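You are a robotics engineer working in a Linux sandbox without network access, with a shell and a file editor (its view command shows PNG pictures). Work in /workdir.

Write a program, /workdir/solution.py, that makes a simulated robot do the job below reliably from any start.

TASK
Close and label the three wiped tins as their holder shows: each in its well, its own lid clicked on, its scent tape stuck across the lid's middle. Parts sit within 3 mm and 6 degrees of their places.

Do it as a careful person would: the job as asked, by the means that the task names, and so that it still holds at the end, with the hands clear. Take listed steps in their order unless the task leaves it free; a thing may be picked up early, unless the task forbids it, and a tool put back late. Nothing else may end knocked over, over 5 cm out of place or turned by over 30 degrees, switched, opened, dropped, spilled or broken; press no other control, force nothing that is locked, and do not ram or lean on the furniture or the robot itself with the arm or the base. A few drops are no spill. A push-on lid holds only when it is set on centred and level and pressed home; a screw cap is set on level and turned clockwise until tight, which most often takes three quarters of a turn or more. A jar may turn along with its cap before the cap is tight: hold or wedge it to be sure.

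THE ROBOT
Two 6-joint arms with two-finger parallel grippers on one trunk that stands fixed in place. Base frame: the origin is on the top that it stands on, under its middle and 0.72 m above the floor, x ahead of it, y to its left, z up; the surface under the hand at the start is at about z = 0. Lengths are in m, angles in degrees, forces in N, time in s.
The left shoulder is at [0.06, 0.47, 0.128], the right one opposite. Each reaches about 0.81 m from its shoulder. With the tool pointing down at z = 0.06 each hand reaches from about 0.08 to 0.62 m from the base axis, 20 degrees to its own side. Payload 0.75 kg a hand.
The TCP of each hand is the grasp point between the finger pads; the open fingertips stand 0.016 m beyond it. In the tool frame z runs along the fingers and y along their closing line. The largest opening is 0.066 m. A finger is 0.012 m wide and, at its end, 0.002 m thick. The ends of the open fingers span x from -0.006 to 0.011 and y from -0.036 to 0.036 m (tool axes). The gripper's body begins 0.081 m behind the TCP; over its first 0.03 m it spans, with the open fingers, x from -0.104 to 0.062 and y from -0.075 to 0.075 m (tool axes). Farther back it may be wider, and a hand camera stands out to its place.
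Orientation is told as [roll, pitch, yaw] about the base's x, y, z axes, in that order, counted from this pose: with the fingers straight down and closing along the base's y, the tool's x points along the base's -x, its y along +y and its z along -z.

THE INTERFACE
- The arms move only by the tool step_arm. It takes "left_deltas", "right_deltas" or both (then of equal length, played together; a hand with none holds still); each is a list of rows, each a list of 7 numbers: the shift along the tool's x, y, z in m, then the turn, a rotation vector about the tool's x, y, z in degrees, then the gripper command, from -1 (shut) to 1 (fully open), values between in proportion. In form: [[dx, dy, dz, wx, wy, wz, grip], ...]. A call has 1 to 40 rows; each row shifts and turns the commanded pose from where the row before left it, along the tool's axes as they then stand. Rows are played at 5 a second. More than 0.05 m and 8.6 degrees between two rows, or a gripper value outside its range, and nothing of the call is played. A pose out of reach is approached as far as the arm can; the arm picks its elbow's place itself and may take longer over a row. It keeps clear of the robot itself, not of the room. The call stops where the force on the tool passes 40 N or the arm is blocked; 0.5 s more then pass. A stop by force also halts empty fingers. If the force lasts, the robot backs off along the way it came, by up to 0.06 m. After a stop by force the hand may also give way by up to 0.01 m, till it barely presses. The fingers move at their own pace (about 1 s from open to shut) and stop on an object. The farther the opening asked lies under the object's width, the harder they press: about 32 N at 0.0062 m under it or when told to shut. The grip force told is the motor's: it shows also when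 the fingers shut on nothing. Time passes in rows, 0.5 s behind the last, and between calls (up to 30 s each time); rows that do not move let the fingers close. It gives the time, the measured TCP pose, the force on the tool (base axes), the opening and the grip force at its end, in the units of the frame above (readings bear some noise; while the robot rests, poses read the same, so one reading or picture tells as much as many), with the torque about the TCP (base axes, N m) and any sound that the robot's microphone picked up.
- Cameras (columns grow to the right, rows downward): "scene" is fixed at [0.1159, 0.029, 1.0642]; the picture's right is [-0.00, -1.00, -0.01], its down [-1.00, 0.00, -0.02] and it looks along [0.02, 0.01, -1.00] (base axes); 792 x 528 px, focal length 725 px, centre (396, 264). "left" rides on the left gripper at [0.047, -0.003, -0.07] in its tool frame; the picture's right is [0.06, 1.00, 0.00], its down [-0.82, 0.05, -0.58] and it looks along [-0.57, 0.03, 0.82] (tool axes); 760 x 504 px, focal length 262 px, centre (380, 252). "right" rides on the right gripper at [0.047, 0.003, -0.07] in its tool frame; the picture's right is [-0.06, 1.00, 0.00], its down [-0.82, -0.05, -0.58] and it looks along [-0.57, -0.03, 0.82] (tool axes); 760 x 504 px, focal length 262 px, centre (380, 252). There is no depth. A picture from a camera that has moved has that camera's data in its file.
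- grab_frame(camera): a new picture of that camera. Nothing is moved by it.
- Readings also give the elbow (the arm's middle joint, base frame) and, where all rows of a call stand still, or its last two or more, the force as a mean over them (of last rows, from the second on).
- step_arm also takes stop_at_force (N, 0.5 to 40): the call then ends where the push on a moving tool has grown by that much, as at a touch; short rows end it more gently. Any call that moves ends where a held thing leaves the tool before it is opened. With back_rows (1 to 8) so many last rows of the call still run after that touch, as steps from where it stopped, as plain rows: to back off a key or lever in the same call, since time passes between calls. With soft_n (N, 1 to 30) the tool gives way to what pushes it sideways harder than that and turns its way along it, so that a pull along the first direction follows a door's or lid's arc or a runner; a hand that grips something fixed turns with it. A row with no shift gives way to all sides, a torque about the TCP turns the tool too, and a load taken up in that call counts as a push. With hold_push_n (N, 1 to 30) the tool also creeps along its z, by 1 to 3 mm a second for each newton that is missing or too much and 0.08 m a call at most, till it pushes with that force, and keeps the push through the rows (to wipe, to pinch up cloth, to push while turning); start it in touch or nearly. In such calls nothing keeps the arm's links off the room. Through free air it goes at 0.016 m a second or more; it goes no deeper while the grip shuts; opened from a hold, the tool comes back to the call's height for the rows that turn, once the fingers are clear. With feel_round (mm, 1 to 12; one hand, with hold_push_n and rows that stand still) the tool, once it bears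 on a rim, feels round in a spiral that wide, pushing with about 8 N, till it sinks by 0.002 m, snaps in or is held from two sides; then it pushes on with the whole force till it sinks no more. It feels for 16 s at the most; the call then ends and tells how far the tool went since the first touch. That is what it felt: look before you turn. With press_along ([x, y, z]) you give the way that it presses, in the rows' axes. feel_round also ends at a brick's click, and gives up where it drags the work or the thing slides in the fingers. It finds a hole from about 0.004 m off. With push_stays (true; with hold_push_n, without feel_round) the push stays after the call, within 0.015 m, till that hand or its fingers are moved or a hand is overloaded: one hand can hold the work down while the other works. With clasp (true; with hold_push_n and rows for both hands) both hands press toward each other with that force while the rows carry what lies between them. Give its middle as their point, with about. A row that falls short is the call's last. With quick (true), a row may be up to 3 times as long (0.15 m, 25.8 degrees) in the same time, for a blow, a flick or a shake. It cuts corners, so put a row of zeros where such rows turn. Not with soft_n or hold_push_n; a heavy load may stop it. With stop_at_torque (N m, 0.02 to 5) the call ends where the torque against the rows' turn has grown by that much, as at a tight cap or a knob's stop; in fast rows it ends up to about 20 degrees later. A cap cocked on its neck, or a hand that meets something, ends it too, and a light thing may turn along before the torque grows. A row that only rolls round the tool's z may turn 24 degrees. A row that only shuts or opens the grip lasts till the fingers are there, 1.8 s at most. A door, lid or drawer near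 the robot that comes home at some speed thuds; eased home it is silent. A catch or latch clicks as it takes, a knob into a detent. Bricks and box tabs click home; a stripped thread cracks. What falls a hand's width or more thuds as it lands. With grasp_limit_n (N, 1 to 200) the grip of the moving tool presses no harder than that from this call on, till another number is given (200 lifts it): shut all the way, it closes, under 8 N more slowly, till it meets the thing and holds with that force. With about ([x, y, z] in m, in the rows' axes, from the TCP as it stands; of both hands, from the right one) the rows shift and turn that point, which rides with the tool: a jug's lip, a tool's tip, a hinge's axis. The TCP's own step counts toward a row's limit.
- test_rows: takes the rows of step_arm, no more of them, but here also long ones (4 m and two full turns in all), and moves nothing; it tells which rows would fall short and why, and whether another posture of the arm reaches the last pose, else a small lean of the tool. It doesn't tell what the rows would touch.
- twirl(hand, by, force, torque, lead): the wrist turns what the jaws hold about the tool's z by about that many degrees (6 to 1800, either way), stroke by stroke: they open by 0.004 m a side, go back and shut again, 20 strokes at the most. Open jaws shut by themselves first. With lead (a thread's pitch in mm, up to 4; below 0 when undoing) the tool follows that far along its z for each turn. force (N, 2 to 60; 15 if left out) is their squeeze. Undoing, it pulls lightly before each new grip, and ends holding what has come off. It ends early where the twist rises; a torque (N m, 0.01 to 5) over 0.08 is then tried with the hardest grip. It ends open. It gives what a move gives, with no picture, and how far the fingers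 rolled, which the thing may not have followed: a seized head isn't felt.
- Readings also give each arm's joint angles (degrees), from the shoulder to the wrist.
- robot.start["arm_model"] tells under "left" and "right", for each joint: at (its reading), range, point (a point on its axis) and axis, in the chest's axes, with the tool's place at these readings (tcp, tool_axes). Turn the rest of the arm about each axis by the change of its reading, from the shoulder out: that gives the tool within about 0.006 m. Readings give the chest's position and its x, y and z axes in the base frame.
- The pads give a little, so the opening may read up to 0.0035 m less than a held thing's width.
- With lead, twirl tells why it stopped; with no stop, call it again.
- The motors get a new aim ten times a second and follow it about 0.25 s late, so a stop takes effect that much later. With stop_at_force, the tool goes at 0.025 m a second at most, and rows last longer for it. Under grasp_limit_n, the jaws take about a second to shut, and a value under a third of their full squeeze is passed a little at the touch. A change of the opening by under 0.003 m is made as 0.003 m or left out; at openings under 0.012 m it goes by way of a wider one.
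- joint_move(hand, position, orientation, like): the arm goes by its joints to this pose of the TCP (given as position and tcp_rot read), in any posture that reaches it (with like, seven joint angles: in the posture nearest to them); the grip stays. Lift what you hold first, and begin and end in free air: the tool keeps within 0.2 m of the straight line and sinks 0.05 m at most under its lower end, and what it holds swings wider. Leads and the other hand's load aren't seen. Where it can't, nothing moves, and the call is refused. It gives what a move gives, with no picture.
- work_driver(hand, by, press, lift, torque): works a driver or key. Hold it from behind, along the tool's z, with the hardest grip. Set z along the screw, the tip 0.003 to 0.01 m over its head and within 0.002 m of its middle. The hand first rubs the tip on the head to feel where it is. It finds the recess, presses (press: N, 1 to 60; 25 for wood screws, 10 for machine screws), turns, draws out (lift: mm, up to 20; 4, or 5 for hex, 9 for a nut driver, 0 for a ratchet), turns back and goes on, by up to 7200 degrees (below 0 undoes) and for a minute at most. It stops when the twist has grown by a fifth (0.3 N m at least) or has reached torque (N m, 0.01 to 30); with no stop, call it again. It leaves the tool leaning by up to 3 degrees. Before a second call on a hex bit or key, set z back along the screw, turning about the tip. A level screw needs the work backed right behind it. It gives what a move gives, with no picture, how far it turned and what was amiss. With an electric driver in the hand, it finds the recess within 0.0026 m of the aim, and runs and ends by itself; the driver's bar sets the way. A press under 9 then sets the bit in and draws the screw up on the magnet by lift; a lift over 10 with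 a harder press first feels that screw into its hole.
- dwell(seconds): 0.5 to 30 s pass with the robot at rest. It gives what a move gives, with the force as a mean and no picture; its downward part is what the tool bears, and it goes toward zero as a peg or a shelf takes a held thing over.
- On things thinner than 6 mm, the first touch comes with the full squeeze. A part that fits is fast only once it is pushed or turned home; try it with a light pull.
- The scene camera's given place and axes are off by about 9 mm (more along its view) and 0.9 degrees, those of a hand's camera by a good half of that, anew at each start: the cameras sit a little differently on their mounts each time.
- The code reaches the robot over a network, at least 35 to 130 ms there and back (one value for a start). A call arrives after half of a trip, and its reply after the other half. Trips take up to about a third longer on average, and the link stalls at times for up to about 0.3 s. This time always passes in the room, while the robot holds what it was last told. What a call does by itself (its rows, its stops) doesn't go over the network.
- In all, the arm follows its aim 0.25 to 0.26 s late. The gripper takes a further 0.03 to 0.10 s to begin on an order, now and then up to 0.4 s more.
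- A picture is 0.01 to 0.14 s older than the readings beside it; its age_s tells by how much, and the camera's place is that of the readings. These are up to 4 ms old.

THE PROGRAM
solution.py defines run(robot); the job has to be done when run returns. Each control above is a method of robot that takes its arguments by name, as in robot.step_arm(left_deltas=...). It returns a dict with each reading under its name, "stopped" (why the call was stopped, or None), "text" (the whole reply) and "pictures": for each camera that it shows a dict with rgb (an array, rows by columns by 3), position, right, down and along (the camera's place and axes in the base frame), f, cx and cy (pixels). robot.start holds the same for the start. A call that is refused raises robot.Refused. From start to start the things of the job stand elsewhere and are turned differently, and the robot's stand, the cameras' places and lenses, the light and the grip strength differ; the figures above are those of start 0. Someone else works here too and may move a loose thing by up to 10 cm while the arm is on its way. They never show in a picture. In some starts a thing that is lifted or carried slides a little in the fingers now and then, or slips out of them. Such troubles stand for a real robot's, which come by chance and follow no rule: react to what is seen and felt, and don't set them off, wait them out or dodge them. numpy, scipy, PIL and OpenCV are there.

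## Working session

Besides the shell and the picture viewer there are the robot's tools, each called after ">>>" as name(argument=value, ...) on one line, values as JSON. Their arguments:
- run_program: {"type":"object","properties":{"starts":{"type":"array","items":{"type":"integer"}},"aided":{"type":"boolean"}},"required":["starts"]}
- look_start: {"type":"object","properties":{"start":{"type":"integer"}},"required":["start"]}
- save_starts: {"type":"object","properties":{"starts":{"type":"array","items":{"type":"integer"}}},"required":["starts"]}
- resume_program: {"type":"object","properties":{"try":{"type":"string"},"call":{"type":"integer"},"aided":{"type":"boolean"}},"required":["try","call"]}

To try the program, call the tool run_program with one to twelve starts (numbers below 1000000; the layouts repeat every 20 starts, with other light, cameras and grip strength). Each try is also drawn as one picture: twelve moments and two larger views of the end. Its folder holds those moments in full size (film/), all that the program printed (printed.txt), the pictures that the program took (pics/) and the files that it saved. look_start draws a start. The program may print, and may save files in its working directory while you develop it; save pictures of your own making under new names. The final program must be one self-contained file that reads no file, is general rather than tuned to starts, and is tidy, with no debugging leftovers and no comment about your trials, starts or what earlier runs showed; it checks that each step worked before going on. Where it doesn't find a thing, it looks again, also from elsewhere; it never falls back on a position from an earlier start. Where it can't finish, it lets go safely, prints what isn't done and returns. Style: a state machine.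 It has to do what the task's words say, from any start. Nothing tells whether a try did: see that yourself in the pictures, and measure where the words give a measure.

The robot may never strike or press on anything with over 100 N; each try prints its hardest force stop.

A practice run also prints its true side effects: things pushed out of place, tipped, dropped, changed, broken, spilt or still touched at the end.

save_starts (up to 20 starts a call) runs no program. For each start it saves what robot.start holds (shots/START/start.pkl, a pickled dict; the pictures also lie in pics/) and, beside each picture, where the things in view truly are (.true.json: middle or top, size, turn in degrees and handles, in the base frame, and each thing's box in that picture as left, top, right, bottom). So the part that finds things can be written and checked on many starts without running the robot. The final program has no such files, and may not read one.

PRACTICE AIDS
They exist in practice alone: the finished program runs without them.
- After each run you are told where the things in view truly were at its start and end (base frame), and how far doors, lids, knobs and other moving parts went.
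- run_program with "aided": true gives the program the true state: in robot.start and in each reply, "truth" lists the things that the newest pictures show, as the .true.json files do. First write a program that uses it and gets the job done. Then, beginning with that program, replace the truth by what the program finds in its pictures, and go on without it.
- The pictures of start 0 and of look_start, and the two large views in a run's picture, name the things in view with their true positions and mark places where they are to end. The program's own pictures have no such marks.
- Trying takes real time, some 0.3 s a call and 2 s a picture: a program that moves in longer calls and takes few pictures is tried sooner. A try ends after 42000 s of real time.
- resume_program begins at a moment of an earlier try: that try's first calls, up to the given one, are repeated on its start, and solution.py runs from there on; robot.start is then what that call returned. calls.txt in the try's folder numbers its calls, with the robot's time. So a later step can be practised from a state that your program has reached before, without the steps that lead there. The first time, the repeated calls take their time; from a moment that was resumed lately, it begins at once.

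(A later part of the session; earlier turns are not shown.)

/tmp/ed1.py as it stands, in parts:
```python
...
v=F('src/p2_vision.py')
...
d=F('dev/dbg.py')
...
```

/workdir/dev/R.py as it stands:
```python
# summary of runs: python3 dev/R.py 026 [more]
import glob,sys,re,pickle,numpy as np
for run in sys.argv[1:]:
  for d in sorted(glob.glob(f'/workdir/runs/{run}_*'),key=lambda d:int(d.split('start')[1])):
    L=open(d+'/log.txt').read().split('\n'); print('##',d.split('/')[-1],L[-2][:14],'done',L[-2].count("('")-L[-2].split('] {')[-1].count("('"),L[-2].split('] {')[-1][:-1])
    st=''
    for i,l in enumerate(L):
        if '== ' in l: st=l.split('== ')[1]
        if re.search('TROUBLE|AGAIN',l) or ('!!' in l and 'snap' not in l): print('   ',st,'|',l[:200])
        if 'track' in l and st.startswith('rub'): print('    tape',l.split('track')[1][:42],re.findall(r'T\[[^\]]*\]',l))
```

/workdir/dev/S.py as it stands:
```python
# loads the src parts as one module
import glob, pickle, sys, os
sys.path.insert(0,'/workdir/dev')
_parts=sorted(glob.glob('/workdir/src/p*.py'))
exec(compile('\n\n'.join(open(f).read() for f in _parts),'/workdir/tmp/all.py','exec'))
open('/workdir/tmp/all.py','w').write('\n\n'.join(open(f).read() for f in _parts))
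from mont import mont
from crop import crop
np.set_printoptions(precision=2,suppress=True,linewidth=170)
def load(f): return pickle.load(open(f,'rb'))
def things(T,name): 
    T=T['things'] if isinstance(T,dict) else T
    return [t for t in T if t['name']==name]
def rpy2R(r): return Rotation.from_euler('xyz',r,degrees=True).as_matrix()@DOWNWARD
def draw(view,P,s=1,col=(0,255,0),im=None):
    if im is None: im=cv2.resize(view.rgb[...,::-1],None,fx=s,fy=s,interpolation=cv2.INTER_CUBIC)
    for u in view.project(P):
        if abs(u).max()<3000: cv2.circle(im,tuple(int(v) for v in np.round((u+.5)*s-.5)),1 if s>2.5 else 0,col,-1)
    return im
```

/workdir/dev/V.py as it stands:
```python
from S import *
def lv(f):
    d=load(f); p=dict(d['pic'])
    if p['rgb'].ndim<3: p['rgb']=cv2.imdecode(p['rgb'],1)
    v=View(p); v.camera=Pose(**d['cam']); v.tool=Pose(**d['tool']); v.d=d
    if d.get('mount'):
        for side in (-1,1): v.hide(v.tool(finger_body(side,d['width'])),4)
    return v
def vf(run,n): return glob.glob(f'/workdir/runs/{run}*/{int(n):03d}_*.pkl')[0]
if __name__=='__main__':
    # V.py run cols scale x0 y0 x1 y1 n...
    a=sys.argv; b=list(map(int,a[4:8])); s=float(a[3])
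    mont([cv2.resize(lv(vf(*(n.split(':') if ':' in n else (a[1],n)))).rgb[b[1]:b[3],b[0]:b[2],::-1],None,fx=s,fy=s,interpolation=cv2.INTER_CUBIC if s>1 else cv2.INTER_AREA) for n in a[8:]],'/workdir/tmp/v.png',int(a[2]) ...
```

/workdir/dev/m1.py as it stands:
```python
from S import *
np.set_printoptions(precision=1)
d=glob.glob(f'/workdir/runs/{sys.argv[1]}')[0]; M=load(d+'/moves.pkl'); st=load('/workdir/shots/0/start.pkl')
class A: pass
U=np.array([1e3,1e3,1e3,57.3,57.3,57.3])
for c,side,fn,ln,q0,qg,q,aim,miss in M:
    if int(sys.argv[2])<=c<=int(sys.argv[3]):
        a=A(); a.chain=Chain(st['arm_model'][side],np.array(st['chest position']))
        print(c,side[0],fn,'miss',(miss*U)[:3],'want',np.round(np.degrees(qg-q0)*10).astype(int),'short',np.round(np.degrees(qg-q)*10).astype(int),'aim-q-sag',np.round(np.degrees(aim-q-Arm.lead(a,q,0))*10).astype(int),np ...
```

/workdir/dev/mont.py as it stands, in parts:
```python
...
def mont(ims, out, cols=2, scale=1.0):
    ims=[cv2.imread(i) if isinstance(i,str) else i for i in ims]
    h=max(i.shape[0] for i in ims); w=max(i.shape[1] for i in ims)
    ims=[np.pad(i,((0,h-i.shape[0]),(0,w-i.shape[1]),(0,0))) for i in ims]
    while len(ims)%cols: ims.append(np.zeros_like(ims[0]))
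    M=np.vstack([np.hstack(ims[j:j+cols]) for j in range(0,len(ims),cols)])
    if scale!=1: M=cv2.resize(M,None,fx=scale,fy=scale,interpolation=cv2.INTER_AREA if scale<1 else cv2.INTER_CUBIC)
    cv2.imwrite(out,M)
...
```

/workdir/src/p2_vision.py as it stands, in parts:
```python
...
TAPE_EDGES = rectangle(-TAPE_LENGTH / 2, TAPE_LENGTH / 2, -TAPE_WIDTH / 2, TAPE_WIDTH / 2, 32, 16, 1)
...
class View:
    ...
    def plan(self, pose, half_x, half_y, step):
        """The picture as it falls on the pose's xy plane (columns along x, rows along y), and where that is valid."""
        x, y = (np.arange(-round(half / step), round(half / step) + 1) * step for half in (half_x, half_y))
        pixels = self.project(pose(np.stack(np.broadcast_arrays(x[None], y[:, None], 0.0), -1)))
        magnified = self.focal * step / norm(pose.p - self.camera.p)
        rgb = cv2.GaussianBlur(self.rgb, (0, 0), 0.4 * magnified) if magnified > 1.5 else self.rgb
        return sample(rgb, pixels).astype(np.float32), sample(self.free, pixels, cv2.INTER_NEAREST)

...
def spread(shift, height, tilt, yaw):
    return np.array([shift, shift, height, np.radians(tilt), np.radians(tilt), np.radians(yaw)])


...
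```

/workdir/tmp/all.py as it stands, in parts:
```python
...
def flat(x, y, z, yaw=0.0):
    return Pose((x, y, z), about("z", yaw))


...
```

>>> run_program(starts=[17,18,1,11,19,3], aided=true)

```text
start 17: the program ran to its end; ended at 627 s after 486 calls; force stops 0; side effects: none; picture: runs/030_start17/film.png
truly, at the start (base frame, m): tin holder middle [0.214, 0.137, 0.011], turned -92.0 degrees; wiped tin middle [0.295, 0.44, 0.023], turned -89.0 degrees; scent tape middle [0.17, -0.129, 0.07], turned -2.0 degrees; wiped tin middle [0.296, 0.364, 0.023], turned -89.0 degrees; scent tape middle [0.179, -0.033, 0.07], turned -9.0 degrees; wiped tin middle [0.293, 0.516, 0.023], turned -89.0 degrees; scent tape middle [0.174, -0.081, 0.07], turned -4.0 degrees; push lid middle [0.216, 0.363, 0.01], turned -89.0 degrees; push lid middle [0.213, 0.514, 0.01], turned -89.0 degrees; push lid middle [0.215, 0.439, 0.01], turned -89.0 degrees; tape block middle [0.202, -0.083, 0.035], turned -95.0 degrees; paper tissue middle [0.365, -0.037, 0.0], its own corners [[0.293, -0.023, 0.0], [0.347, -0.108, 0.0], [0.437, -0.051, 0.0], [0.383, 0.034, 0.0]], 100% lying open; scale light button middle [0.412, 0.083, 0.024], slid to -0.0 (shut 0.0, open 0.001); scale tare button middle [0.41, 0.1, 0.024], slid to -0.0 (shut 0.0, open 0.001); scale power button middle [0.407, 0.117, 0.024], slid to -0.0 (shut 0.0, open 0.001); rag middle [0.45, 0.025, 0.009], its own corners [[0.404, 0.058, 0.005], [0.423, -0.006, 0.001], [0.489, -0.009, 0.005], [0.488, 0.057, 0.006]], 56% lying open
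truly, at the end (base frame, m): tin holder middle [0.215, 0.136, 0.011], turned -92.0 degrees; wiped tin middle [0.23, 0.215, 0.029], turned -94.0 degrees; scent tape middle [0.229, 0.212, 0.05], turned 77.0 degrees; scent tape middle [0.178, -0.032, 0.07], turned -10.0 degrees; wiped tin middle [0.224, 0.054, 0.029], turned -141.0 degrees; scent tape middle [0.223, 0.053, 0.05], turned 60.0 degrees; push lid middle [0.23, 0.215, 0.044], turned -97.0 degrees; push lid middle [0.229, 0.135, 0.044], turned 163.0 degrees; push lid middle [0.224, 0.054, 0.044], turned -139.0 degrees; enamel tray middle [0.255, 0.439, 0.005], turned -89.0 degrees; fresh tissue middle [0.279, -0.35, 0.001], its own corners [[0.231, -0.295, 0.001], [0.22, -0.394, 0.0], [0.323, -0.405, 0.0], [0.332, -0.305, 0.0]], 100% lying open; crumpled tissue middle [0.305, 0.274, 0.009], its own corners [[0.278, 0.311, 0.006], [0.284, 0.247, 0.0], [0.332, 0.244, 0.0], [0.326, 0.299, 0.001]], 61% lying open; tin lid middle [0.445, -0.35, 0.049], turned -50.0 degrees; probe thermometer middle [0.451, 0.48, 0.009], turned 22.0 degrees; tin lid middle [0.404, 0.396, 0.006], turned -90.0 degrees; lighter middle [0.394, 0.318, 0.006], turned -60.0 degrees
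truly, parts that move: scale light button slides from 0 (shut) to 1 (open) mm: -0 at the start, -0 to -0 on the way, -0 at the end; scale tare button slides from 0 (shut) to 1 (open) mm: -0 at the start, -0 to -0 on the way, -0 at the end; scale power button slides from 0 (shut) to 1 (open) mm: -0 at the start, -0 to -0 on the way, -0 at the end; lighter button slides from 0 (shut) to 4 (open) mm: -0 at the start, -0 to -0 on the way, -0 at the end; thermometer power button slides from 0 (shut) to 1 (open) mm: -0 at the start, -0 to -0 on the way, -0 at the end; thermometer hold button slides from 0 (shut) to 1 (open) mm: -0 at the start, -0 to -0 on the way, -0 at the end
rub: the tape of well 1 lies 3.2 mm off the lid's middle
peel: the tape isn't where it was
peel: the tape isn't where it was
peel: the tape isn't where it was
peel: the tape isn't where it was
peel: the tape isn't where it was
peel: the tape isn't where it was
Not done: the tin for well 2 isn't labelled.

start 18: the program ran to its end; ended at 592 s after 453 calls; force stops 0; side effects: none; picture: runs/030_start18/film.png
truly, at the start (base frame, m): tin holder middle [0.265, 0.175, 0.011], turned -92.0 degrees; wiped tin middle [0.338, 0.45, 0.023], turned -90.0 degrees; scent tape middle [0.223, -0.115, 0.07], turned -3.0 degrees; wiped tin middle [0.338, 0.374, 0.023], turned -90.0 degrees; scent tape middle [0.232, -0.02, 0.07], turned -10.0 degrees; wiped tin middle [0.338, 0.526, 0.023], turned -90.0 degrees; scent tape middle [0.228, -0.067, 0.07], turned -5.0 degrees; push lid middle [0.258, 0.374, 0.01], turned -90.0 degrees; push lid middle [0.258, 0.526, 0.01], turned -90.0 degrees; push lid middle [0.258, 0.45, 0.01], turned -90.0 degrees; tape block middle [0.255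, -0.07, 0.035], turned -96.0 degrees; paper tissue middle [0.415, -0.037, 0.0], its own corners [[0.343, -0.024, 0.0], [0.397, -0.108, 0.0], [0.487, -0.051, 0.0], [0.433, 0.033, 0.0]], 100% lying open; crumpled tissue middle [0.355, 0.274, 0.009], its own corners [[0.328, 0.31, 0.006], [0.334, 0.247, 0.0], [0.382, 0.244, 0.0], [0.376, 0.299, 0.001]], 61% lying open; lighter middle [0.444, 0.318, 0.006], turned -60.0 degrees; tin lid middle [0.521, 0.379, 0.031], turned -88.0 degrees; tin lid middle [0.455, 0.396, 0.006], turned -90.0 degrees
truly, at the end (base frame, m): tin holder middle [0.266, 0.175, 0.011], turned -92.0 degrees; wiped tin middle [0.28, 0.256, 0.039], turned -131.0 degrees; scent tape middle [0.223, -0.115, 0.07], turned -3.0 degrees; wiped tin middle [0.279, 0.174, 0.029], turned -132.0 degrees; scent tape middle [0.232, -0.02, 0.07], turned -10.0 degrees; wiped tin middle [0.276, 0.093, 0.029], turned -136.0 degrees; scent tape middle [0.228, -0.067, 0.07], turned -5.0 degrees; push lid middle [0.292, 0.244, 0.039], turned -133.0 degrees; push lid middle [0.279, 0.174, 0.044], turned -111.0 degrees; push lid middle [0.276, 0.093, 0.044], turned -134.0 degrees; enamel tray middle [0.298, 0.448, 0.005], turned -90.0 degrees; fresh tissue middle [0.329, -0.35, 0.001], its own corners [[0.28, -0.295, 0.001], [0.27, -0.394, 0.0], [0.373, -0.405, 0.0], [0.382, -0.306, 0.0]], 100% lying open; crumpled tissue middle [0.355, 0.274, 0.009], its own corners [[0.328, 0.31, 0.006], [0.334, 0.247, 0.0], [0.382, 0.244, 0.0], [0.376, 0.299, 0.001]], 61% lying open; probe thermometer middle [0.501, 0.48, 0.009], turned 22.0 degrees; tin lid middle [0.455, 0.396, 0.006], turned -90.0 degrees; lighter middle [0.444, 0.318, 0.006], turned -60.0 degrees
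truly, parts that move: scale power button slides from 0 (shut) to 1 (open) mm: -0 at the start, -0 to -0 on the way, -0 at the end; scale tare button slides from 0 (shut) to 1 (open) mm: -0 at the start, -0 to -0 on the way, -0 at the end; scale light button slides from 0 (shut) to 1 (open) mm: -0 at the start, -0 to -0 on the way, -0 at the end; lighter button slides from 0 (shut) to 4 (open) mm: -0 at the start, -0 to -0 on the way, -0 at the end; thermometer power button slides from 0 (shut) to 1 (open) mm: -0 at the start, -0 to -0 on the way, -0 at the end; thermometer hold button slides from 0 (shut) to 1 (open) mm: -0 at the start, -0 to -0 on the way, -0 at the end
press: something keeps the left hand from [0.3 0.3 0.1]
fetch: the fingers found no lid
fetch: the fingers found no lid
fetch: the fingers found no lid
fetch: the fingers found no lid
peel: the tape isn't where it was
peel: the tape isn't where it was
peel: the tape isn't where it was
peel: the tape isn't where it was
peel: the tape isn't where it was
peel: the tape isn't where it was
peel: the tape isn't where it was
peel: the tape isn't where it was
peel: the tape isn't where it was
peel: the tape isn't where it was
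Not done: the tin for well 1 isn't closed.
Not done: the tin for well 1 isn't labelled.
Not done: the tin for well 2 isn't labelled.
Not done: the tin for well 3 isn't labelled.

start 1: the program ran to its end; ended at 595 s after 476 calls; force stops 0; side effects: none; picture: runs/030_start1/film.png
truly, at the start (base frame, m): tin holder middle [0.256, 0.071, 0.011], turned -82.0 degrees; wiped tin middle [0.329, 0.396, 0.023], turned -95.0 degrees; scent tape middle [0.244, -0.202, 0.07], turned 8.0 degrees; wiped tin middle [0.323, 0.32, 0.023], turned -95.0 degrees; scent tape middle [0.236, -0.107, 0.07], turned 1.0 degrees; wiped tin middle [0.335, 0.472, 0.023], turned -95.0 degrees; scent tape middle [0.24, -0.154, 0.07], turned 6.0 degrees; push lid middle [0.243, 0.326, 0.01], turned -95.0 degrees; push lid middle [0.255, 0.478, 0.01], turned -95.0 degrees; push lid middle [0.249, 0.402, 0.01], turned -95.0 degrees; tape block middle [0.267, -0.152, 0.035], turned -85.0 degrees; paper tissue middle [0.415, -0.087, 0.0], its own corners [[0.343, -0.074, 0.0], [0.397, -0.158, 0.0], [0.487, -0.101, 0.0], [0.433, -0.017, 0.0]], 100% lying open; crumpled tissue middle [0.355, 0.224, 0.009], its own corners [[0.328, 0.26, 0.006], [0.334, 0.197, 0.0], [0.382, 0.194, 0.0], [0.376, 0.249, 0.001]], 61% lying open; scale light button middle [0.462, 0.033, 0.024], slid to -0.0 (shut 0.0, open 0.001); scale tare button middle [0.46, 0.05, 0.024], slid to -0.0 (shut 0.0, open 0.001); rag middle [0.5, -0.025, 0.009], its own corners [[0.454, 0.008, 0.005], [0.473, -0.056, 0.001], [0.539, -0.059, 0.005], [0.538, 0.007, 0.006]], 56% lying open
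truly, at the end (base frame, m): tin holder middle [0.257, 0.071, 0.011], turned -83.0 degrees; scent tape middle [0.261, 0.15, 0.05], turned 78.0 degrees; scent tape middle [0.27, 0.071, 0.05], turned 43.0 degrees; wiped tin middle [0.28, -0.008, 0.029], turned -144.0 degrees; scent tape middle [0.28, -0.008, 0.05], turned 43.0 degrees; push lid middle [0.261, 0.152, 0.044], turned -102.0 degrees; push lid middle [0.27, 0.071, 0.044], turned -108.0 degrees; push lid middle [0.28, -0.008, 0.044], turned -144.0 degrees; enamel tray middle [0.289, 0.399, 0.005], turned -95.0 degrees; fresh tissue middle [0.329, -0.4, 0.001], its own corners [[0.28, -0.345, 0.001], [0.27, -0.444, 0.0], [0.373, -0.455, 0.0], [0.382, -0.356, 0.0]], 100% lying open; spoon middle [0.34, -0.285, 0.009], turned 6.0 degrees; probe thermometer middle [0.501, 0.43, 0.009], turned 22.0 degrees; crumpled tissue middle [0.355, 0.224, 0.009], its own corners [[0.328, 0.26, 0.006], [0.334, 0.197, 0.0], [0.382, 0.194, 0.0], [0.376, 0.249, 0.001]], 61% lying open; tin lid middle [0.495, -0.4, 0.049], turned -50.0 degrees; tin lid middle [0.455, 0.346, 0.006], turned -90.0 degrees; lighter middle [0.444, 0.268, 0.006], turned -60.0 degrees
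truly, parts that move: scale light button slides from 0 (shut) to 1 (open) mm: -0 at the start, -0 to -0 on the way, -0 at the end; scale tare button slides from 0 (shut) to 1 (open) mm: -0 at the start, -0 to -0 on the way, -0 at the end; scale power button slides from 0 (shut) to 1 (open) mm: -0 at the start, -0 to -0 on the way, -0 at the end; lighter button slides from 0 (shut) to 4 (open) mm: -0 at the start, -0 to -0 on the way, -0 at the end; thermometer power button slides from 0 (shut) to 1 (open) mm: -0 at the start, -0 to -0 on the way, -0 at the end; thermometer hold button slides from 0 (shut) to 1 (open) mm: -0 at the start, -0 to -0 on the way, -0 at the end

start 11: the program ran to its end; ended at 621 s after 458 calls; force stops 0; side effects: none; picture: runs/030_start11/film.png
truly, at the start (base frame, m): tin holder middle [0.212, 0.04, 0.011], turned 7.0 degrees; wiped tin middle [0.294, 0.344, 0.023], turned -88.0 degrees; scent tape middle [0.203, -0.235, 0.07], turned 8.0 degrees; wiped tin middle [0.297, 0.268, 0.023], turned -88.0 degrees; scent tape middle [0.196, -0.139, 0.07], turned 1.0 degrees; wiped tin middle [0.291, 0.42, 0.023], turned -88.0 degrees; scent tape middle [0.199, -0.187, 0.07], turned 6.0 degrees; push lid middle [0.217, 0.266, 0.01], turned -88.0 degrees; push lid middle [0.211, 0.417, 0.01], turned -88.0 degrees; push lid middle [0.214, 0.342, 0.01], turned -88.0 degrees; crumpled tissue middle [0.305, 0.174, 0.009], its own corners [[0.278, 0.21, 0.006], [0.284, 0.147, 0.0], [0.332, 0.144, 0.0], [0.326, 0.199, 0.001]], 61% lying open; wooden stick middle [0.484, 0.103, 0.046], turned -108.0 degrees; scale power button middle [0.407, 0.017, 0.024], slid to -0.0 (shut 0.0, open 0.001); wooden stick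 middle [0.486, 0.178, 0.046], turned -148.0 degrees; scale tare button middle [0.41, 0.0, 0.024], slid to -0.0 (shut 0.0, open 0.001); lighter button middle [0.417, 0.19, 0.006], slid to -0.0 (shut 0.0, open 0.004)
truly, at the end (base frame, m): tin holder middle [0.212, 0.039, 0.011], turned 8.0 degrees; wiped tin middle [0.13, 0.042, 0.029], turned -122.0 degrees; scent tape middle [0.131, 0.042, 0.05], turned 89.0 degrees; wiped tin middle [0.21, 0.052, 0.029], turned -142.0 degrees; scent tape middle [0.21, 0.053, 0.05], turned 89.0 degrees; wiped tin middle [0.288, 0.063, 0.029], turned -130.0 degrees; scent tape middle [0.29, 0.061, 0.05], turned 78.0 degrees; push lid middle [0.13, 0.042, 0.044], turned -139.0 degrees; push lid middle [0.21, 0.052, 0.044], turned -128.0 degrees; push lid middle [0.288, 0.063, 0.044], turned -130.0 degrees; fresh tissue middle [0.279, -0.45, 0.001], its own corners [[0.23, -0.395, 0.001], [0.22, -0.494, 0.0], [0.323, -0.505, 0.0], [0.332, -0.406, 0.0]], 100% lying open; enamel tray middle [0.254, 0.343, 0.005], turned -88.0 degrees; spoon middle [0.29, -0.335, 0.009], turned 6.0 degrees; tin lid middle [0.445, -0.45, 0.049], turned -50.0 degrees; probe thermometer middle [0.451, 0.38, 0.009], turned 22.0 degrees; empty tin middle [0.445, -0.45, 0.027], turned -50.0 degrees
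truly, parts that move: scale power button slides from 0 (shut) to 1 (open) mm: -0 at the start, -0 to -0 on the way, -0 at the end; scale tare button slides from 0 (shut) to 1 (open) mm: -0 at the start, -0 to -0 on the way, -0 at the end; lighter button slides from 0 (shut) to 4 (open) mm: -0 at the start, -0 to -0 on the way, -0 at the end; thermometer power button slides from 0 (shut) to 1 (open) mm: -0 at the start, -0 to -0 on the way, -0 at the end; scale light button slides from 0 (shut) to 1 (open) mm: -0 at the start, -0 to -0 on the way, -0 at the end; thermometer hold button slides from 0 (shut) to 1 (open) mm: -0 at the start, -0 to -0 on the way, -0 at the end

start 19: the program ran to its end; ended at 584 s after 466 calls; force stops 0; side effects: none; picture: runs/030_start19/film.png
truly, at the start (base frame, m): tin holder middle [0.262, 0.056, 0.011], turned -87.0 degrees; wiped tin middle [0.341, 0.344, 0.023], turned -86.0 degrees; scent tape middle [0.277, -0.26, 0.07], turned 9.0 degrees; wiped tin middle [0.346, 0.268, 0.023], turned -86.0 degrees; scent tape middle [0.267, -0.164, 0.07], turned 2.0 degrees; wiped tin middle [0.335, 0.42, 0.023], turned -86.0 degrees; scent tape middle [0.272, -0.212, 0.07], turned 7.0 degrees; push lid middle [0.267, 0.262, 0.01], turned -86.0 degrees; push lid middle [0.256, 0.414, 0.01], turned -86.0 degrees; push lid middle [0.261, 0.338, 0.01], turned -86.0 degrees; tape block middle [0.299, -0.209, 0.035], turned -84.0 degrees; crumpled tissue middle [0.355, 0.174, 0.009], its own corners [[0.328, 0.21, 0.006], [0.334, 0.147, 0.0], [0.382, 0.144, 0.0], [0.376, 0.199, 0.001]], 61% lying open; scale power button middle [0.457, 0.017, 0.024], slid to -0.0 (shut 0.0, open 0.001); scale tare button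 middle [0.46, 0.0, 0.024], slid to -0.0 (shut 0.0, open 0.001); scale light button middle [0.462, -0.017, 0.024], slid to -0.0 (shut 0.0, open 0.001); paper tissue middle [0.415, -0.137, 0.0], its own corners [[0.343, -0.124, 0.0], [0.397, -0.208, 0.0], [0.486, -0.151, 0.0], [0.433, -0.067, 0.0]], 100% lying open
truly, at the end (base frame, m): tin holder middle [0.264, 0.054, 0.011], turned -87.0 degrees; wiped tin middle [0.271, 0.135, 0.029], turned -93.0 degrees; scent tape middle [0.271, 0.135, 0.05], turned 45.0 degrees; wiped tin middle [0.275, 0.054, 0.029], turned -131.0 degrees; scent tape middle [0.275, 0.055, 0.05], turned 42.0 degrees; wiped tin middle [0.349, 0.419, 0.026], turned -87.0 degrees; scent tape middle [0.273, -0.212, 0.07], turned 8.0 degrees; push lid middle [0.271, 0.135, 0.044], turned -95.0 degrees; push lid middle [0.275, 0.054, 0.044], turned -120.0 degrees; push lid middle [0.261, 0.338, 0.01], turned -86.0 degrees; fresh tissue middle [0.329, -0.45, 0.001], its own corners [[0.28, -0.395, 0.001], [0.27, -0.494, 0.0], [0.373, -0.505, 0.0], [0.382, -0.406, 0.0]], 100% lying open; enamel tray middle [0.301, 0.341, 0.005], turned -86.0 degrees; spoon middle [0.34, -0.335, 0.009], turned 6.0 degrees; tape block middle [0.3, -0.208, 0.035], turned -83.0 degrees; tin lid middle [0.495, -0.45, 0.049], turned -50.0 degrees; probe thermometer middle [0.501, 0.38, 0.009], turned 22.0 degrees
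truly, parts that move: scale power button slides from 0 (shut) to 1 (open) mm: -0 at the start, -0 to -0 on the way, -0 at the end; scale tare button slides from 0 (shut) to 1 (open) mm: -0 at the start, -0 to -0 on the way, -0 at the end; scale light button slides from 0 (shut) to 1 (open) mm: -0 at the start, -0 to -0 on the way, -0 at the end; lighter button slides from 0 (shut) to 4 (open) mm: -0 at the start, -0 to -0 on the way, -0 at the end; thermometer power button slides from 0 (shut) to 1 (open) mm: -0 at the start, -0 to -0 on the way, -0 at the end; thermometer hold button slides from 0 (shut) to 1 (open) mm: -0 at the start, -0 to -0 on the way, -0 at the end
seat: the left hand can't reach [ 0.3 -0.1  0.1]
seat: the left hand can't reach [ 0.3 -0.1  0.1]
seat: the left hand can't reach [ 0.3 -0.1  0.1]
seat: the left hand can't reach [ 0.3 -0.1  0.1]
seat: the left hand can't reach [ 0.3 -0.1  0.1]
Not done: the tin for well 3 isn't in its well.
Not done: the tin for well 3 isn't closed.
Not done: the tin for well 3 isn't labelled.

start 3: the program ran to its end; ended at 573 s after 436 calls; force stops 0; side effects: none; picture: runs/030_start3/film.png
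truly, at the start (base frame, m): tin holder middle [0.204, 0.037, 0.011], turned -92.0 degrees; wiped tin middle [0.288, 0.35, 0.023], turned -90.0 degrees; scent tape middle [0.205, -0.256, 0.07], turned 6.0 degrees; wiped tin middle [0.288, 0.274, 0.023], turned -90.0 degrees; scent tape middle [0.199, -0.16, 0.07], turned -1.0 degrees; wiped tin middle [0.288, 0.426, 0.023], turned -90.0 degrees; scent tape middle [0.202, -0.208, 0.07], turned 4.0 degrees; push lid middle [0.208, 0.274, 0.01], turned -90.0 degrees; push lid middle [0.208, 0.426, 0.01], turned -90.0 degrees; push lid middle [0.208, 0.35, 0.01], turned -90.0 degrees; tape block middle [0.23, -0.207, 0.035], turned -87.0 degrees; paper tissue middle [0.365, -0.137, 0.0], its own corners [[0.293, -0.124, 0.0], [0.347, -0.208, 0.0], [0.436, -0.151, 0.0], [0.383, -0.067, 0.0]], 100% lying open; crumpled tissue middle [0.305, 0.174, 0.009], its own corners [[0.278, 0.21, 0.006], [0.284, 0.147, 0.0], [0.332, 0.144, 0.0], [0.326, 0.199, 0.001]], 61% lying open; wooden stick middle [0.484, 0.103, 0.046], turned -108.0 degrees; wooden stick middle [0.486, 0.178, 0.046], turned -148.0 degrees; lighter button middle [0.417, 0.19, 0.006], slid to -0.0 (shut 0.0, open 0.004)
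truly, at the end (base frame, m): tin holder middle [0.204, 0.036, 0.011], turned -92.0 degrees; wiped tin middle [0.22, 0.116, 0.029], turned -115.0 degrees; scent tape middle [0.222, 0.115, 0.05], turned 73.0 degrees; wiped tin middle [0.218, 0.035, 0.029], turned -141.0 degrees; scent tape middle [0.218, 0.037, 0.05], turned 57.0 degrees; wiped tin middle [0.292, 0.426, 0.023], turned -93.0 degrees; scent tape middle [0.203, -0.208, 0.07], turned 4.0 degrees; push lid middle [0.22, 0.116, 0.044], turned -109.0 degrees; push lid middle [0.218, 0.035, 0.044], turned -128.0 degrees; push lid middle [0.208, 0.35, 0.01], turned -90.0 degrees; fresh tissue middle [0.279, -0.45, 0.001], its own corners [[0.23, -0.395, 0.001], [0.22, -0.494, 0.0], [0.323, -0.505, 0.0], [0.332, -0.406, 0.0]], 100% lying open; enamel tray middle [0.248, 0.35, 0.005], turned -90.0 degrees; spoon middle [0.29, -0.335, 0.009], turned 6.0 degrees; tin lid middle [0.445, -0.45, 0.049], turned -50.0 degrees; probe thermometer middle [0.451, 0.38, 0.009], turned 22.0 degrees; tape block middle [0.231, -0.206, 0.035], turned -87.0 degrees
truly, parts that move: lighter button slides from 0 (shut) to 4 (open) mm: -0 at the start, -0 to -0 on the way, -0 at the end; scale power button slides from 0 (shut) to 1 (open) mm: -0 at the start, -0 to -0 on the way, -0 at the end; scale tare button slides from 0 (shut) to 1 (open) mm: -0 at the start, -0 to -0 on the way, -0 at the end; scale light button slides from 0 (shut) to 1 (open) mm: -0 at the start, -0 to -0 on the way, -0 at the end; thermometer power button slides from 0 (shut) to 1 (open) mm: -0 at the start, -0 to -0 on the way, -0 at the end; thermometer hold button slides from 0 (shut) to 1 (open) mm: -0 at the start, -0 to -0 on the way, -0 at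 the end
seat: the left hand can't reach [ 0.2 -0.1  0.1]
seat: the left hand can't reach [ 0.2 -0.1  0.1]
seat: the left hand can't reach [ 0.2 -0.1  0.1]
seat: the left hand can't reach [ 0.2 -0.1  0.1]
seat: the left hand can't reach [ 0.2 -0.1  0.1]
peel: the tape isn't where it was
Not done: the tin for well 3 isn't in its well.
Not done: the tin for well 3 isn't closed.
Not done: the tin for well 3 isn't labelled.
```

```bash
cd /workdir; python3 dev/R.py 030 | cut -c1-170 | awk '!seen[substr($0,index($0,"TROUBLE"))]++ || !/TROUBLE/'; grep -n "tape (" runs/030_start17/log.txt runs/030_start18/log.txt runs/030_start3/log.txt | cut -c1-120 | head -40
```

```text
## 030_start1 [476 595s] end done 9 
    tape  [-1.7 -1.2  0.1 -0.1 -0.   3.2] q 0.85 (a ['T[261. 150.  50.]', 'T[261. 152.  44.]']
    tape  [-0.1 -0.   0.2 -0.2 -0.  -1.2] q 0.84 (a ['T[270.  71.  50.]', 'T[270.  71.  44.]']
    tape  [-0.2  0.2  0.  -0.1 -0.  -1.2] q 0.93 (a ['T[280.  -8.  50.]', 'T[280.  -8.  44.]']
## 030_start3 [436 573s] end done 6 ('tin', 2): 5, ('tape', 1): 1
    seat ('tin', 2) | [123 155s] TROUBLE seat the left hand can't reach [ 0.2 -0.1  0.1]
    tape  [ 0.6 -2.1  0.1 -0.2 -0.  -0.6] q 0.87 (a ['T[222. 116.  50.]', 'T[220. 116.  44.]']
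    peel ('tape', 1) | [369 466s] TROUBLE peel the tape isn't where it was
    tape  [ 1.9  0.8  0.2 -0.2  0.  -2.1] q 0.85 (a ['T[218.  37.  50.]', 'T[218.  35.  44.]']
## 030_start11 [458 621s] end done 9 
    tape  [-0.3 -0.8 -0.  -0.  -0.  -1.5] q 0.96 (a ['T[131.  42.  50.]', 'T[130.  42.  44.]']
    tape  [ 0.1 -0.5  0.1 -0.1 -0.  -1.1] q 0.85 (a ['T[210.  53.  50.]', 'T[210.  53.  44.]']
    tape  [-1.9 -1.7  0.  -0.1 -0.   2.5] q 0.89 (a ['T[290.  61.  50.]', 'T[288.  63.  44.]']
## 030_start17 [486 627s] end done 8 ('tape', 1): 5, ('tape', 2): 1
    tape  [-3.2 -0.2  0.  -0.1 -0.   1.5] q 0.96 (a ['T[229. 212.  50.]', 'T[230. 215.  44.]']
    tape  [-1.3 -0.2  0.1 -0.1 -0.  -0.1] q 0.94 (a ['T[223.  53.  50.]', 'T[224.  54.  44.]']
## 030_start18 [453 592s] end done 5 ('lid', 0): 5, ('tape', 1): 5, ('tape', 2): 5
    press ('lid', 0) | [193 230s] TROUBLE press something keeps the left hand from [0.3 0.3 0.1]
    fetch ('lid', 0) | [229 270s] TROUBLE fetch the fingers found no lid
## 030_start19 [466 584s] end done 6 ('tin', 2): 5
    seat ('tin', 2) | [133 162s] TROUBLE seat the left hand can't reach [ 0.3 -0.1  0.1]
    tape  [-0.3  0.2  0.1 -0.1 -0.  -0.6] q 0.93 (a ['T[271. 135.  50.]', 'T[271. 135.  44.]']
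    tape  [ 0.2  0.3  0.1 -0.1 -0.  -3.6] q 0.95 (a ['T[275.  55.  50.]', 'T[275.  54.  44.]']
runs/030_start17/log.txt:209:[298 351s]   tape ('tape', 0) True q 0.90 word 0.99
runs/030_start17/log.txt:212:[300 352s]   tape ('tape', 0) True q 0.83 word 0.88
runs/030_start17/log.txt:234:[354 430s]   tape ('tape', 1) True q 0.81 word 0.92
runs/030_start17/log.txt:236:[356 432s]   tape ('tape', 1) False q 0.83 word 0.27
runs/030_start17/log.txt:246:[366 450s]   tape ('tape', 1) True q 0.88 word 0.98
runs/030_start17/log.txt:248:[368 451s]   tape ('tape', 1) False q 0.92 word 0.33
runs/030_start17/log.txt:258:[378 469s]   tape ('tape', 1) True q 0.90 word 0.98
runs/030_start17/log.txt:260:[380 471s]   tape ('tape', 1) False q 0.94 word 0.38
runs/030_start17/log.txt:270:[390 489s]   tape ('tape', 1) True q 0.91 word 0.97
runs/030_start17/log.txt:272:[392 490s]   tape ('tape', 1) False q 0.96 word 0.40
runs/030_start17/log.txt:282:[402 508s]   tape ('tape', 1) True q 0.90 word 0.97
runs/030_start17/log.txt:284:[404 510s]   tape ('tape', 1) False q 0.96 word 0.44
runs/030_start17/log.txt:291:[410 516s]   tape ('tape', 2) True q 0.89 word 0.89
runs/030_start17/log.txt:293:[412 518s]   tape ('tape', 2) False q 0.88 word 0.46
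runs/030_start17/log.txt:303:[422 536s]   tape ('tape', 2) True q 0.89 word 0.92
runs/030_start17/log.txt:306:[424 538s]   tape ('tape', 2) True q 0.86 word 0.72
runs/030_start18/log.txt:283:[369 443s]   tape ('tape', 1) False q 0.86 word 0.57
runs/030_start18/log.txt:294:[378 459s]   tape ('tape', 1) True q 0.86 word 0.75
runs/030_start18/log.txt:296:[380 461s]   tape ('tape', 1) False q 0.86 word 0.26
runs/030_start18/log.txt:306:[391 480s]   tape ('tape', 1) False q 0.91 word 0.35
runs/030_start18/log.txt:316:[400 496s]   tape ('tape', 1) False q 0.93 word 0.39
runs/030_start18/log.txt:326:[409 513s]   tape ('tape', 1) False q 0.91 word 0.40
runs/030_start18/log.txt:332:[414 518s]   tape ('tape', 2) False q 0.97 word 0.13
runs/030_start18/log.txt:342:[423 535s]   tape ('tape', 2) False q 0.98 word 0.13
runs/030_start18/log.txt:352:[431 551s]   tape ('tape', 2) False q 0.98 word 0.15
runs/030_start18/log.txt:362:[440 568s]   tape ('tape', 2) False q 0.98 word 0.17
runs/030_start18/log.txt:372:[449 585s]   tape ('tape', 2) False q 0.98 word 0.14
runs/030_start3/log.txt:225:[302 373s]   tape ('tape', 0) True q 0.83 word 0.87
runs/030_start3/log.txt:228:[304 375s]   tape ('tape', 0) True q 0.86 word 0.63
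runs/030_start3/log.txt:256:[367 465s]   tape ('tape', 1) True q 0.79 word 0.90
runs/030_start3/log.txt:258:[369 466s]   tape ('tape', 1) False q 0.82 word 0.56
runs/030_start3/log.txt:268:[381 487s]   tape ('tape', 1) True q 0.82 word 0.75
runs/030_start3/log.txt:271:[383 489s]   tape ('tape', 1) True q 0.84 word 0.61
```

```bash
cd /workdir && cat > dev/k4.py <<'EOF'
from V import *
ims=[]
for a in sys.argv[1:]:
    run,n=a.split(':'); v=lv(vf(run,n)); name=v.d['name']; b=v.d['belief']
    fit=v.fit(TAPE_EDGES,flat(*b[name]),spread(.006,.001,.5,4),(8,5,3,2))
    rgb,valid=v.plan(fit.pose,.032,.016,.0002); rgb=np.clip(rgb,0,255).astype(np.uint8)[::-1,:,::-1].copy()
    ims.append(cv2.resize(v.rgb[:330,130:630,::-1],None,fx=.64,fy=.64,interpolation=cv2.INTER_AREA)); ims.append(rgb)
    print(a,name,fit.quality,fit.visible)
mont(ims,'/workdir/tmp/v.png',4)
EOF
grep -n "view.*peel$" runs/030_start17/log.txt | sed -n 4,5p; grep -n "view.*peel$" runs/030_start18/log.txt | sed -n '1,3p;7p';  grep -n "view.*peel$" runs/030_start3/log.txt | sed -n 2p
```

```text
232:[354 430s] view 54 peel
235:[356 432s] view 55 peel
282:[369 443s] view 63 peel
292:[378 459s] view 65 peel
295:[380 461s] view 66 peel
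331:[414 518s] view 73 peel
226:[304 375s] view 48 peel
```

```bash
cd /workdir/dev && python3 k4.py 030_start17:54 030_start17:55 030_start18:63 030_start18:66 030_start18:73 030_start3:48
```

```text
030_start17:54 ('tape', 1) 0.8053792060945647 83
030_start17:55 ('tape', 1) 0.833671057387812 79
030_start18:63 ('tape', 1) 0.8572988027437848 81
030_start18:66 ('tape', 1) 0.8566378977095394 76
030_start18:73 ('tape', 2) 0.9732065717191343 62
030_start3:48 ('tape', 0) 0.8586436687084819 96
```

View /workdir/tmp/v.png

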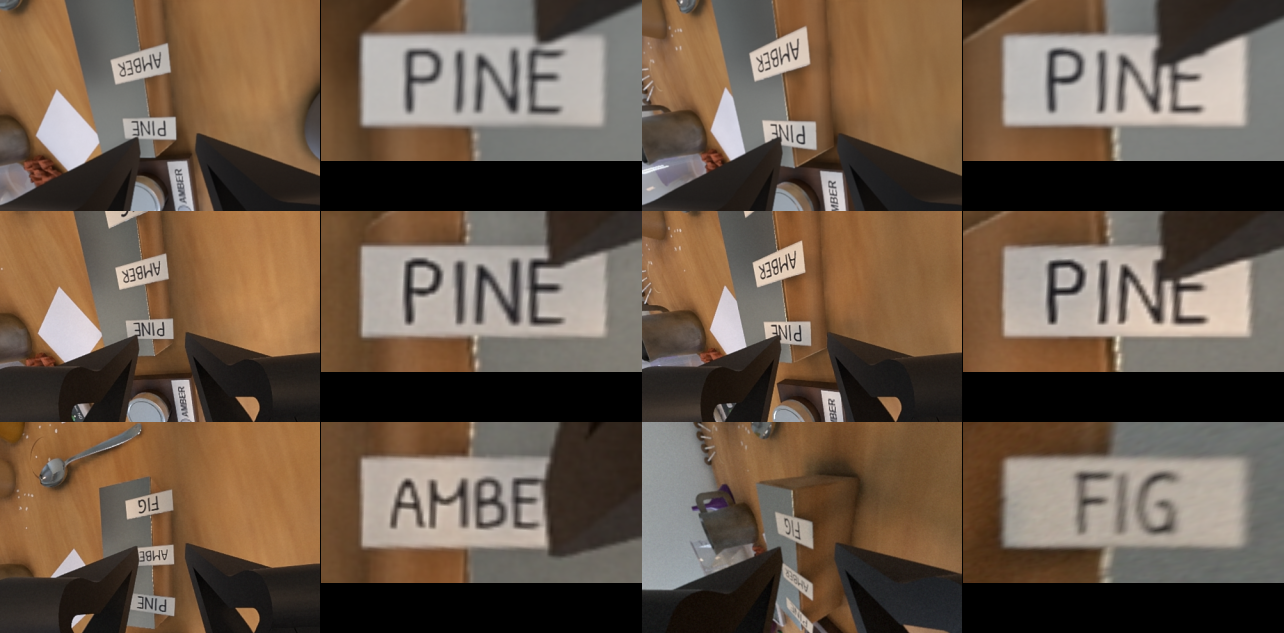

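```bash
cd /workdir && awk '/== fetch \(.lid., 0\)/{f=1} f{print} /TROUBLE fetch/{if(f) exit}' runs/030_start18/log.txt | cut -c1-190 | head -50; python3 dev/m1.py 030_start18 116 140 | cut -c1-200
```

```text
[125 154s] == fetch ('lid', 0)
[129 159s]   angles (-30, 0)
[131 161s] view 30 fetch
[131 161s]   upd ('lid', 0) True surprise 0.5 [261.2 376.8  16.2] T[258. 374.  10.] z[0.004, 0.016] tilt0 yaw-90.0
[131 161s]   round ('lid', 0) True q 0.75 0.72 90 [261.2 377.   16.7] tilt 2.0 T[258. 374.  10.] z[0.004, 0.016] tilt0 yaw-90.0
[135 164s] view 31 fetch
[135 164s]   upd ('lid', 0) True surprise 0.6 [261.2 376.8  16.2] T[258. 374.  10.] z[0.004, 0.016] tilt0 yaw-90.0
[135 164s]   round ('lid', 0) True q 0.75 0.79 90 [261.  376.7  16.4] tilt 1.9 T[258. 374.  10.] z[0.004, 0.016] tilt0 yaw-90.0
[141 171s]   grip left 0.052000000000000005 0.0584 26.0 [261.6 376.8   7.2]
[143 173s] == cap ('lid', 0)
[145 175s] view 32 cap_sight_well
[145 175s]   held [-0.3  0.1 -0.3 -0.4 -2.1 -0. ] q 0.78 [316.7 225.4 105.7] T[315. 222.  98.] z[0.092, 0.105] tilt0 yaw-104.0
[145 175s]   upd ('tin', 0) True surprise 0.6 [283.3 258.2  48. ] T[280. 255.  29.] z[0.01, 0.048] tilt0 yaw-89.0
[145 175s]   round ('tin', 0) True q 0.45 0.53 58 [283.2 258.7  47.8] tilt 3.7 T[280. 255.  29.] z[0.01, 0.048] tilt0 yaw-89.0
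[158 193s]   grip left 0.066 0.066 0.0 [286.7 255.3  45.7]
[160 195s] == press ('lid', 0)
[161 195s] view 33 press
[161 195s]   upd holder True surprise 5.2 [268.5 177.   22. ] T[266. 175.  11.] z[0.0, 0.022] tilt0 yaw-92.0
[161 195s]   holder True q 0.81 123
[161 195s]   upd ('lid', 0) True surprise 0.9 [286.2 255.8  51.9] T[284. 253.  47.] z[0.037, 0.057] tilt6 yaw-104.0
[161 195s]   round ('lid', 0) True q 0.67 0.77 90 [286.7 255.7  51.7] tilt 3.9 T[284. 253.  47.] z[0.037, 0.057] tilt6 yaw-104.0
[162 197s]   grip left 0 0.0 21.2 [287.5 254.2  78.1]
[166 201s]   press 0.000 [-0.2, -0.1, 7.0] [288.7 254.2  54.7]
[167 202s]   press 0.003 [-1.0, -0.6, 21.6] [288.7 254.2  54.4]
[168 203s]   press 0.006 [-1.9, 1.9, 27.2] [288.9 254.1  54.3]
[169 204s]   press 0.009 [-4.1, 3.6, 34.5] [289.  253.8  53.7]
[175 211s]   press 0.000 [2.4, -0.1, 3.6] [302.3 242.   53.2]
[176 212s]   press 0.003 [2.2, -2.1, 9.2] [303.  240.8  51.6]
[177 213s]   press 0.006 [3.2, -2.6, 14.8] [303.8 240.1  51.5]
[178 214s]   press 0.009 [4.8, -1.4, 18.7] [305.9 238.2  51.5]
[179 215s]   press 0.012 [2.9, -3.5, 23.6] [306.9 236.9  51.6]
[180 216s]   press 0.015 [3.6, -4.9, 25.9] [308.4 235.2  51.2]
[181 216s]   press 0.018 [7.1, -5.9, 27.6] [310.2 233.3  51.1]
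[182 218s]   press 0.021 [4.9, -5.6, 28.0] [311.5 232.5  50.5]
[183 218s]   press 0.024 [6.6, -6.2, 27.9] [313.2 231.3  49.2]
[184 220s]   press 0.027 [1.6, -1.8, 5.4] [302.5 241.   26.5]
[193 230s] TROUBLE press something keeps the left hand from [0.3 0.3 0.1]
[193 230s] == recover ('lid', 0)
[194 232s]   grip left 0.066 0.066 0.0 [274.6 267.3  67. ]
[197 235s] == fetch ('lid', 0)
[199 236s]   angles (-15, 0)
[201 238s] view 34 fetch
[201 238s]   round ('lid', 0) False q 0.33 0.35 90 [282.9 271.   51.6] tilt 1.3 T[291. 245.  39.] z[0.001, 0.077] tilt90 yaw-133.0
[204 241s] view 35 fetch_find_again
[206 243s] view 36 fetch_find_again
[208 245s] view 37 fetch_find_again
[210 246s] view 38 fetch_find_again
[212 247s] view 39 fetch_find_again
[214 249s] view 40 fetch_find_again
[216 250s] view 41 fetch_find_again
116 l settle miss [ 0.5 -1.2 -0.2] want [1 0 0 0 1 1] short [ 0  0  0  1 -3 -1] aim-q-sag [ 1  0  2  1 -1  1] [60 21 94  1 65  1]
117 l settle miss [ 0.2 -0.2 -0.6] want [ 0  0  0  1 -3 -1] short [-1  0  1  1 -2 -1] aim-q-sag [-1  0  1  3 -4 -3] [60 21 94  1 65  1]
118 l settle miss [-0.2  0.7 -0.9] want [-1  0  1  1 -2 -1] short [-1  1  1  1  0 -1] aim-q-sag [-1  1  5  3 -3 -4] [60 21 94  1 64  1]
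119 l settle miss [0.4 1.1 0.4] want [-1  1  1  1  0 -1] short [ 0 -2  2 -3  0  1] aim-q-sag [-1  9  6  0  0 -3] [60 21 94  1 64  0]
120 l seat miss [-0.5  1.3 -1.9] want [  0  15  16  -3 -31   1] short [ 1  1  2 -2 -1  2] aim-q-sag [ 1 11  6 -4 -3  3] [60 23 95  1 61  0]
121 l let_go miss [0. 0. 0.] want [0 0 0 0 0 0] short [0 0 0 0 0 0] aim-q-sag [0 0 0 0 0 0] [60 23 95  1 61  0]
123 l rise miss [-0.4  1.  -1. ] want [  0 -13 -11   0  24   0] short [0 0 2 0 0 1] aim-q-sag [  0 -10  -2   0   2   1] [60 21 94  1 64  0]
124 l rise miss [-0.6  0.9 -1.9] want [  0 -25 -32   0  57   1] short [ 0  0  4  0 -3  0] aim-q-sag [  0 -10   0   0  -1   2] [60 19 91  1 70  0]
126 l rise miss [-0.2  0.5 -1.4] want [  0  -9 -17   0  25   0] short [0 1 1 0 0 1] aim-q-sag [ 0 -9 -3  0  2  1] [60 18 89  1 72  0]
127 l rise miss [-0.2  0.4 -1.9] want [ 0 -4 -8  0 12  0] short [ 0  0  3  0 -4  0] aim-q-sag [  0 -10   0   0  -2   0] [60 18 88  1 74  0]
128 l fetch miss [-1.9  0.1 -0.7] want [-340 -387  459   -4  -61    6] short [ 0 -3  4  2 -1  2] aim-q-sag [-1 -9  7  0  1  0] [ 26 -21 133   0  68   1]
130 l fetch miss [-0.9  0.3 -2. ] want [   1   50   65    2 -115  -46] short [ 0  3  2  0 -2  1] aim-q-sag [ 2  9  6  2 -4 -1] [ 26 -16 139   0  57  -4]
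132 l settle miss [-1.1 -0.3 -2.3] want [ -2  42  30   0 -68  -2] short [ 2  3  2  0 -4  3] aim-q-sag [ 1  9  6  0 -6  1] [ 26 -12 142   0  50  -4]
133 l settle miss [-0.7 -0.2 -0.7] want [ 2  3  2  0 -4  3] short [1 2 0 0 0 3] aim-q-sag [ 3 10  6  0 -5  5] [ 26 -12 142   0  50  -4]
134 l settle miss [-0.5 -0.3 -0.2] want [1 2 0 0 0 3] short [ 1  0  0  0  0 -1] aim-q-sag [ 4 10  2  0  0  3] [ 26 -12 142   0  50  -4]
136 l settle miss [-0.5  0.  -0.7] want [ 2  3  2  0 -4  0] short [ 1  0  1 -1 -2  4] aim-q-sag [ 3  6  5 -1 -4  4] [ 26 -12 142   1  49  -4]
137 l fetch miss [-1.2  0.3 -1.3] want [  1  26  14  -1 -40   4] short [ 2  1  3 -2 -2  4] aim-q-sag [ 3  7  6 -3 -4  6] [ 26  -9 144   1  46  -4]
138 l settle miss [-1.2  0.3 -1.3] want [ 2  1  3 -2 -2  4] short [ 2  1  3 -2 -2  4] aim-q-sag [ 3  7  6 -3 -4  6] [ 26  -9 144   1  46  -4]
139 l settle miss [-1.   0.4 -0.6] want [ 2  1  3 -2 -2  4] short [ 1  0  2 -2 -1  4] aim-q-sag [ 4  6  7 -4 -4  8] [ 26  -9 144   1  45  -4]
140 l settle miss [-0.6  0.4 -0.1] want [ 1  0  2 -2 -1  4] short [-1  0  0  1  2  0] aim-q-sag [ 3  0  7 -3 -2  5] [ 26  -9 144   0  45  -4]
```

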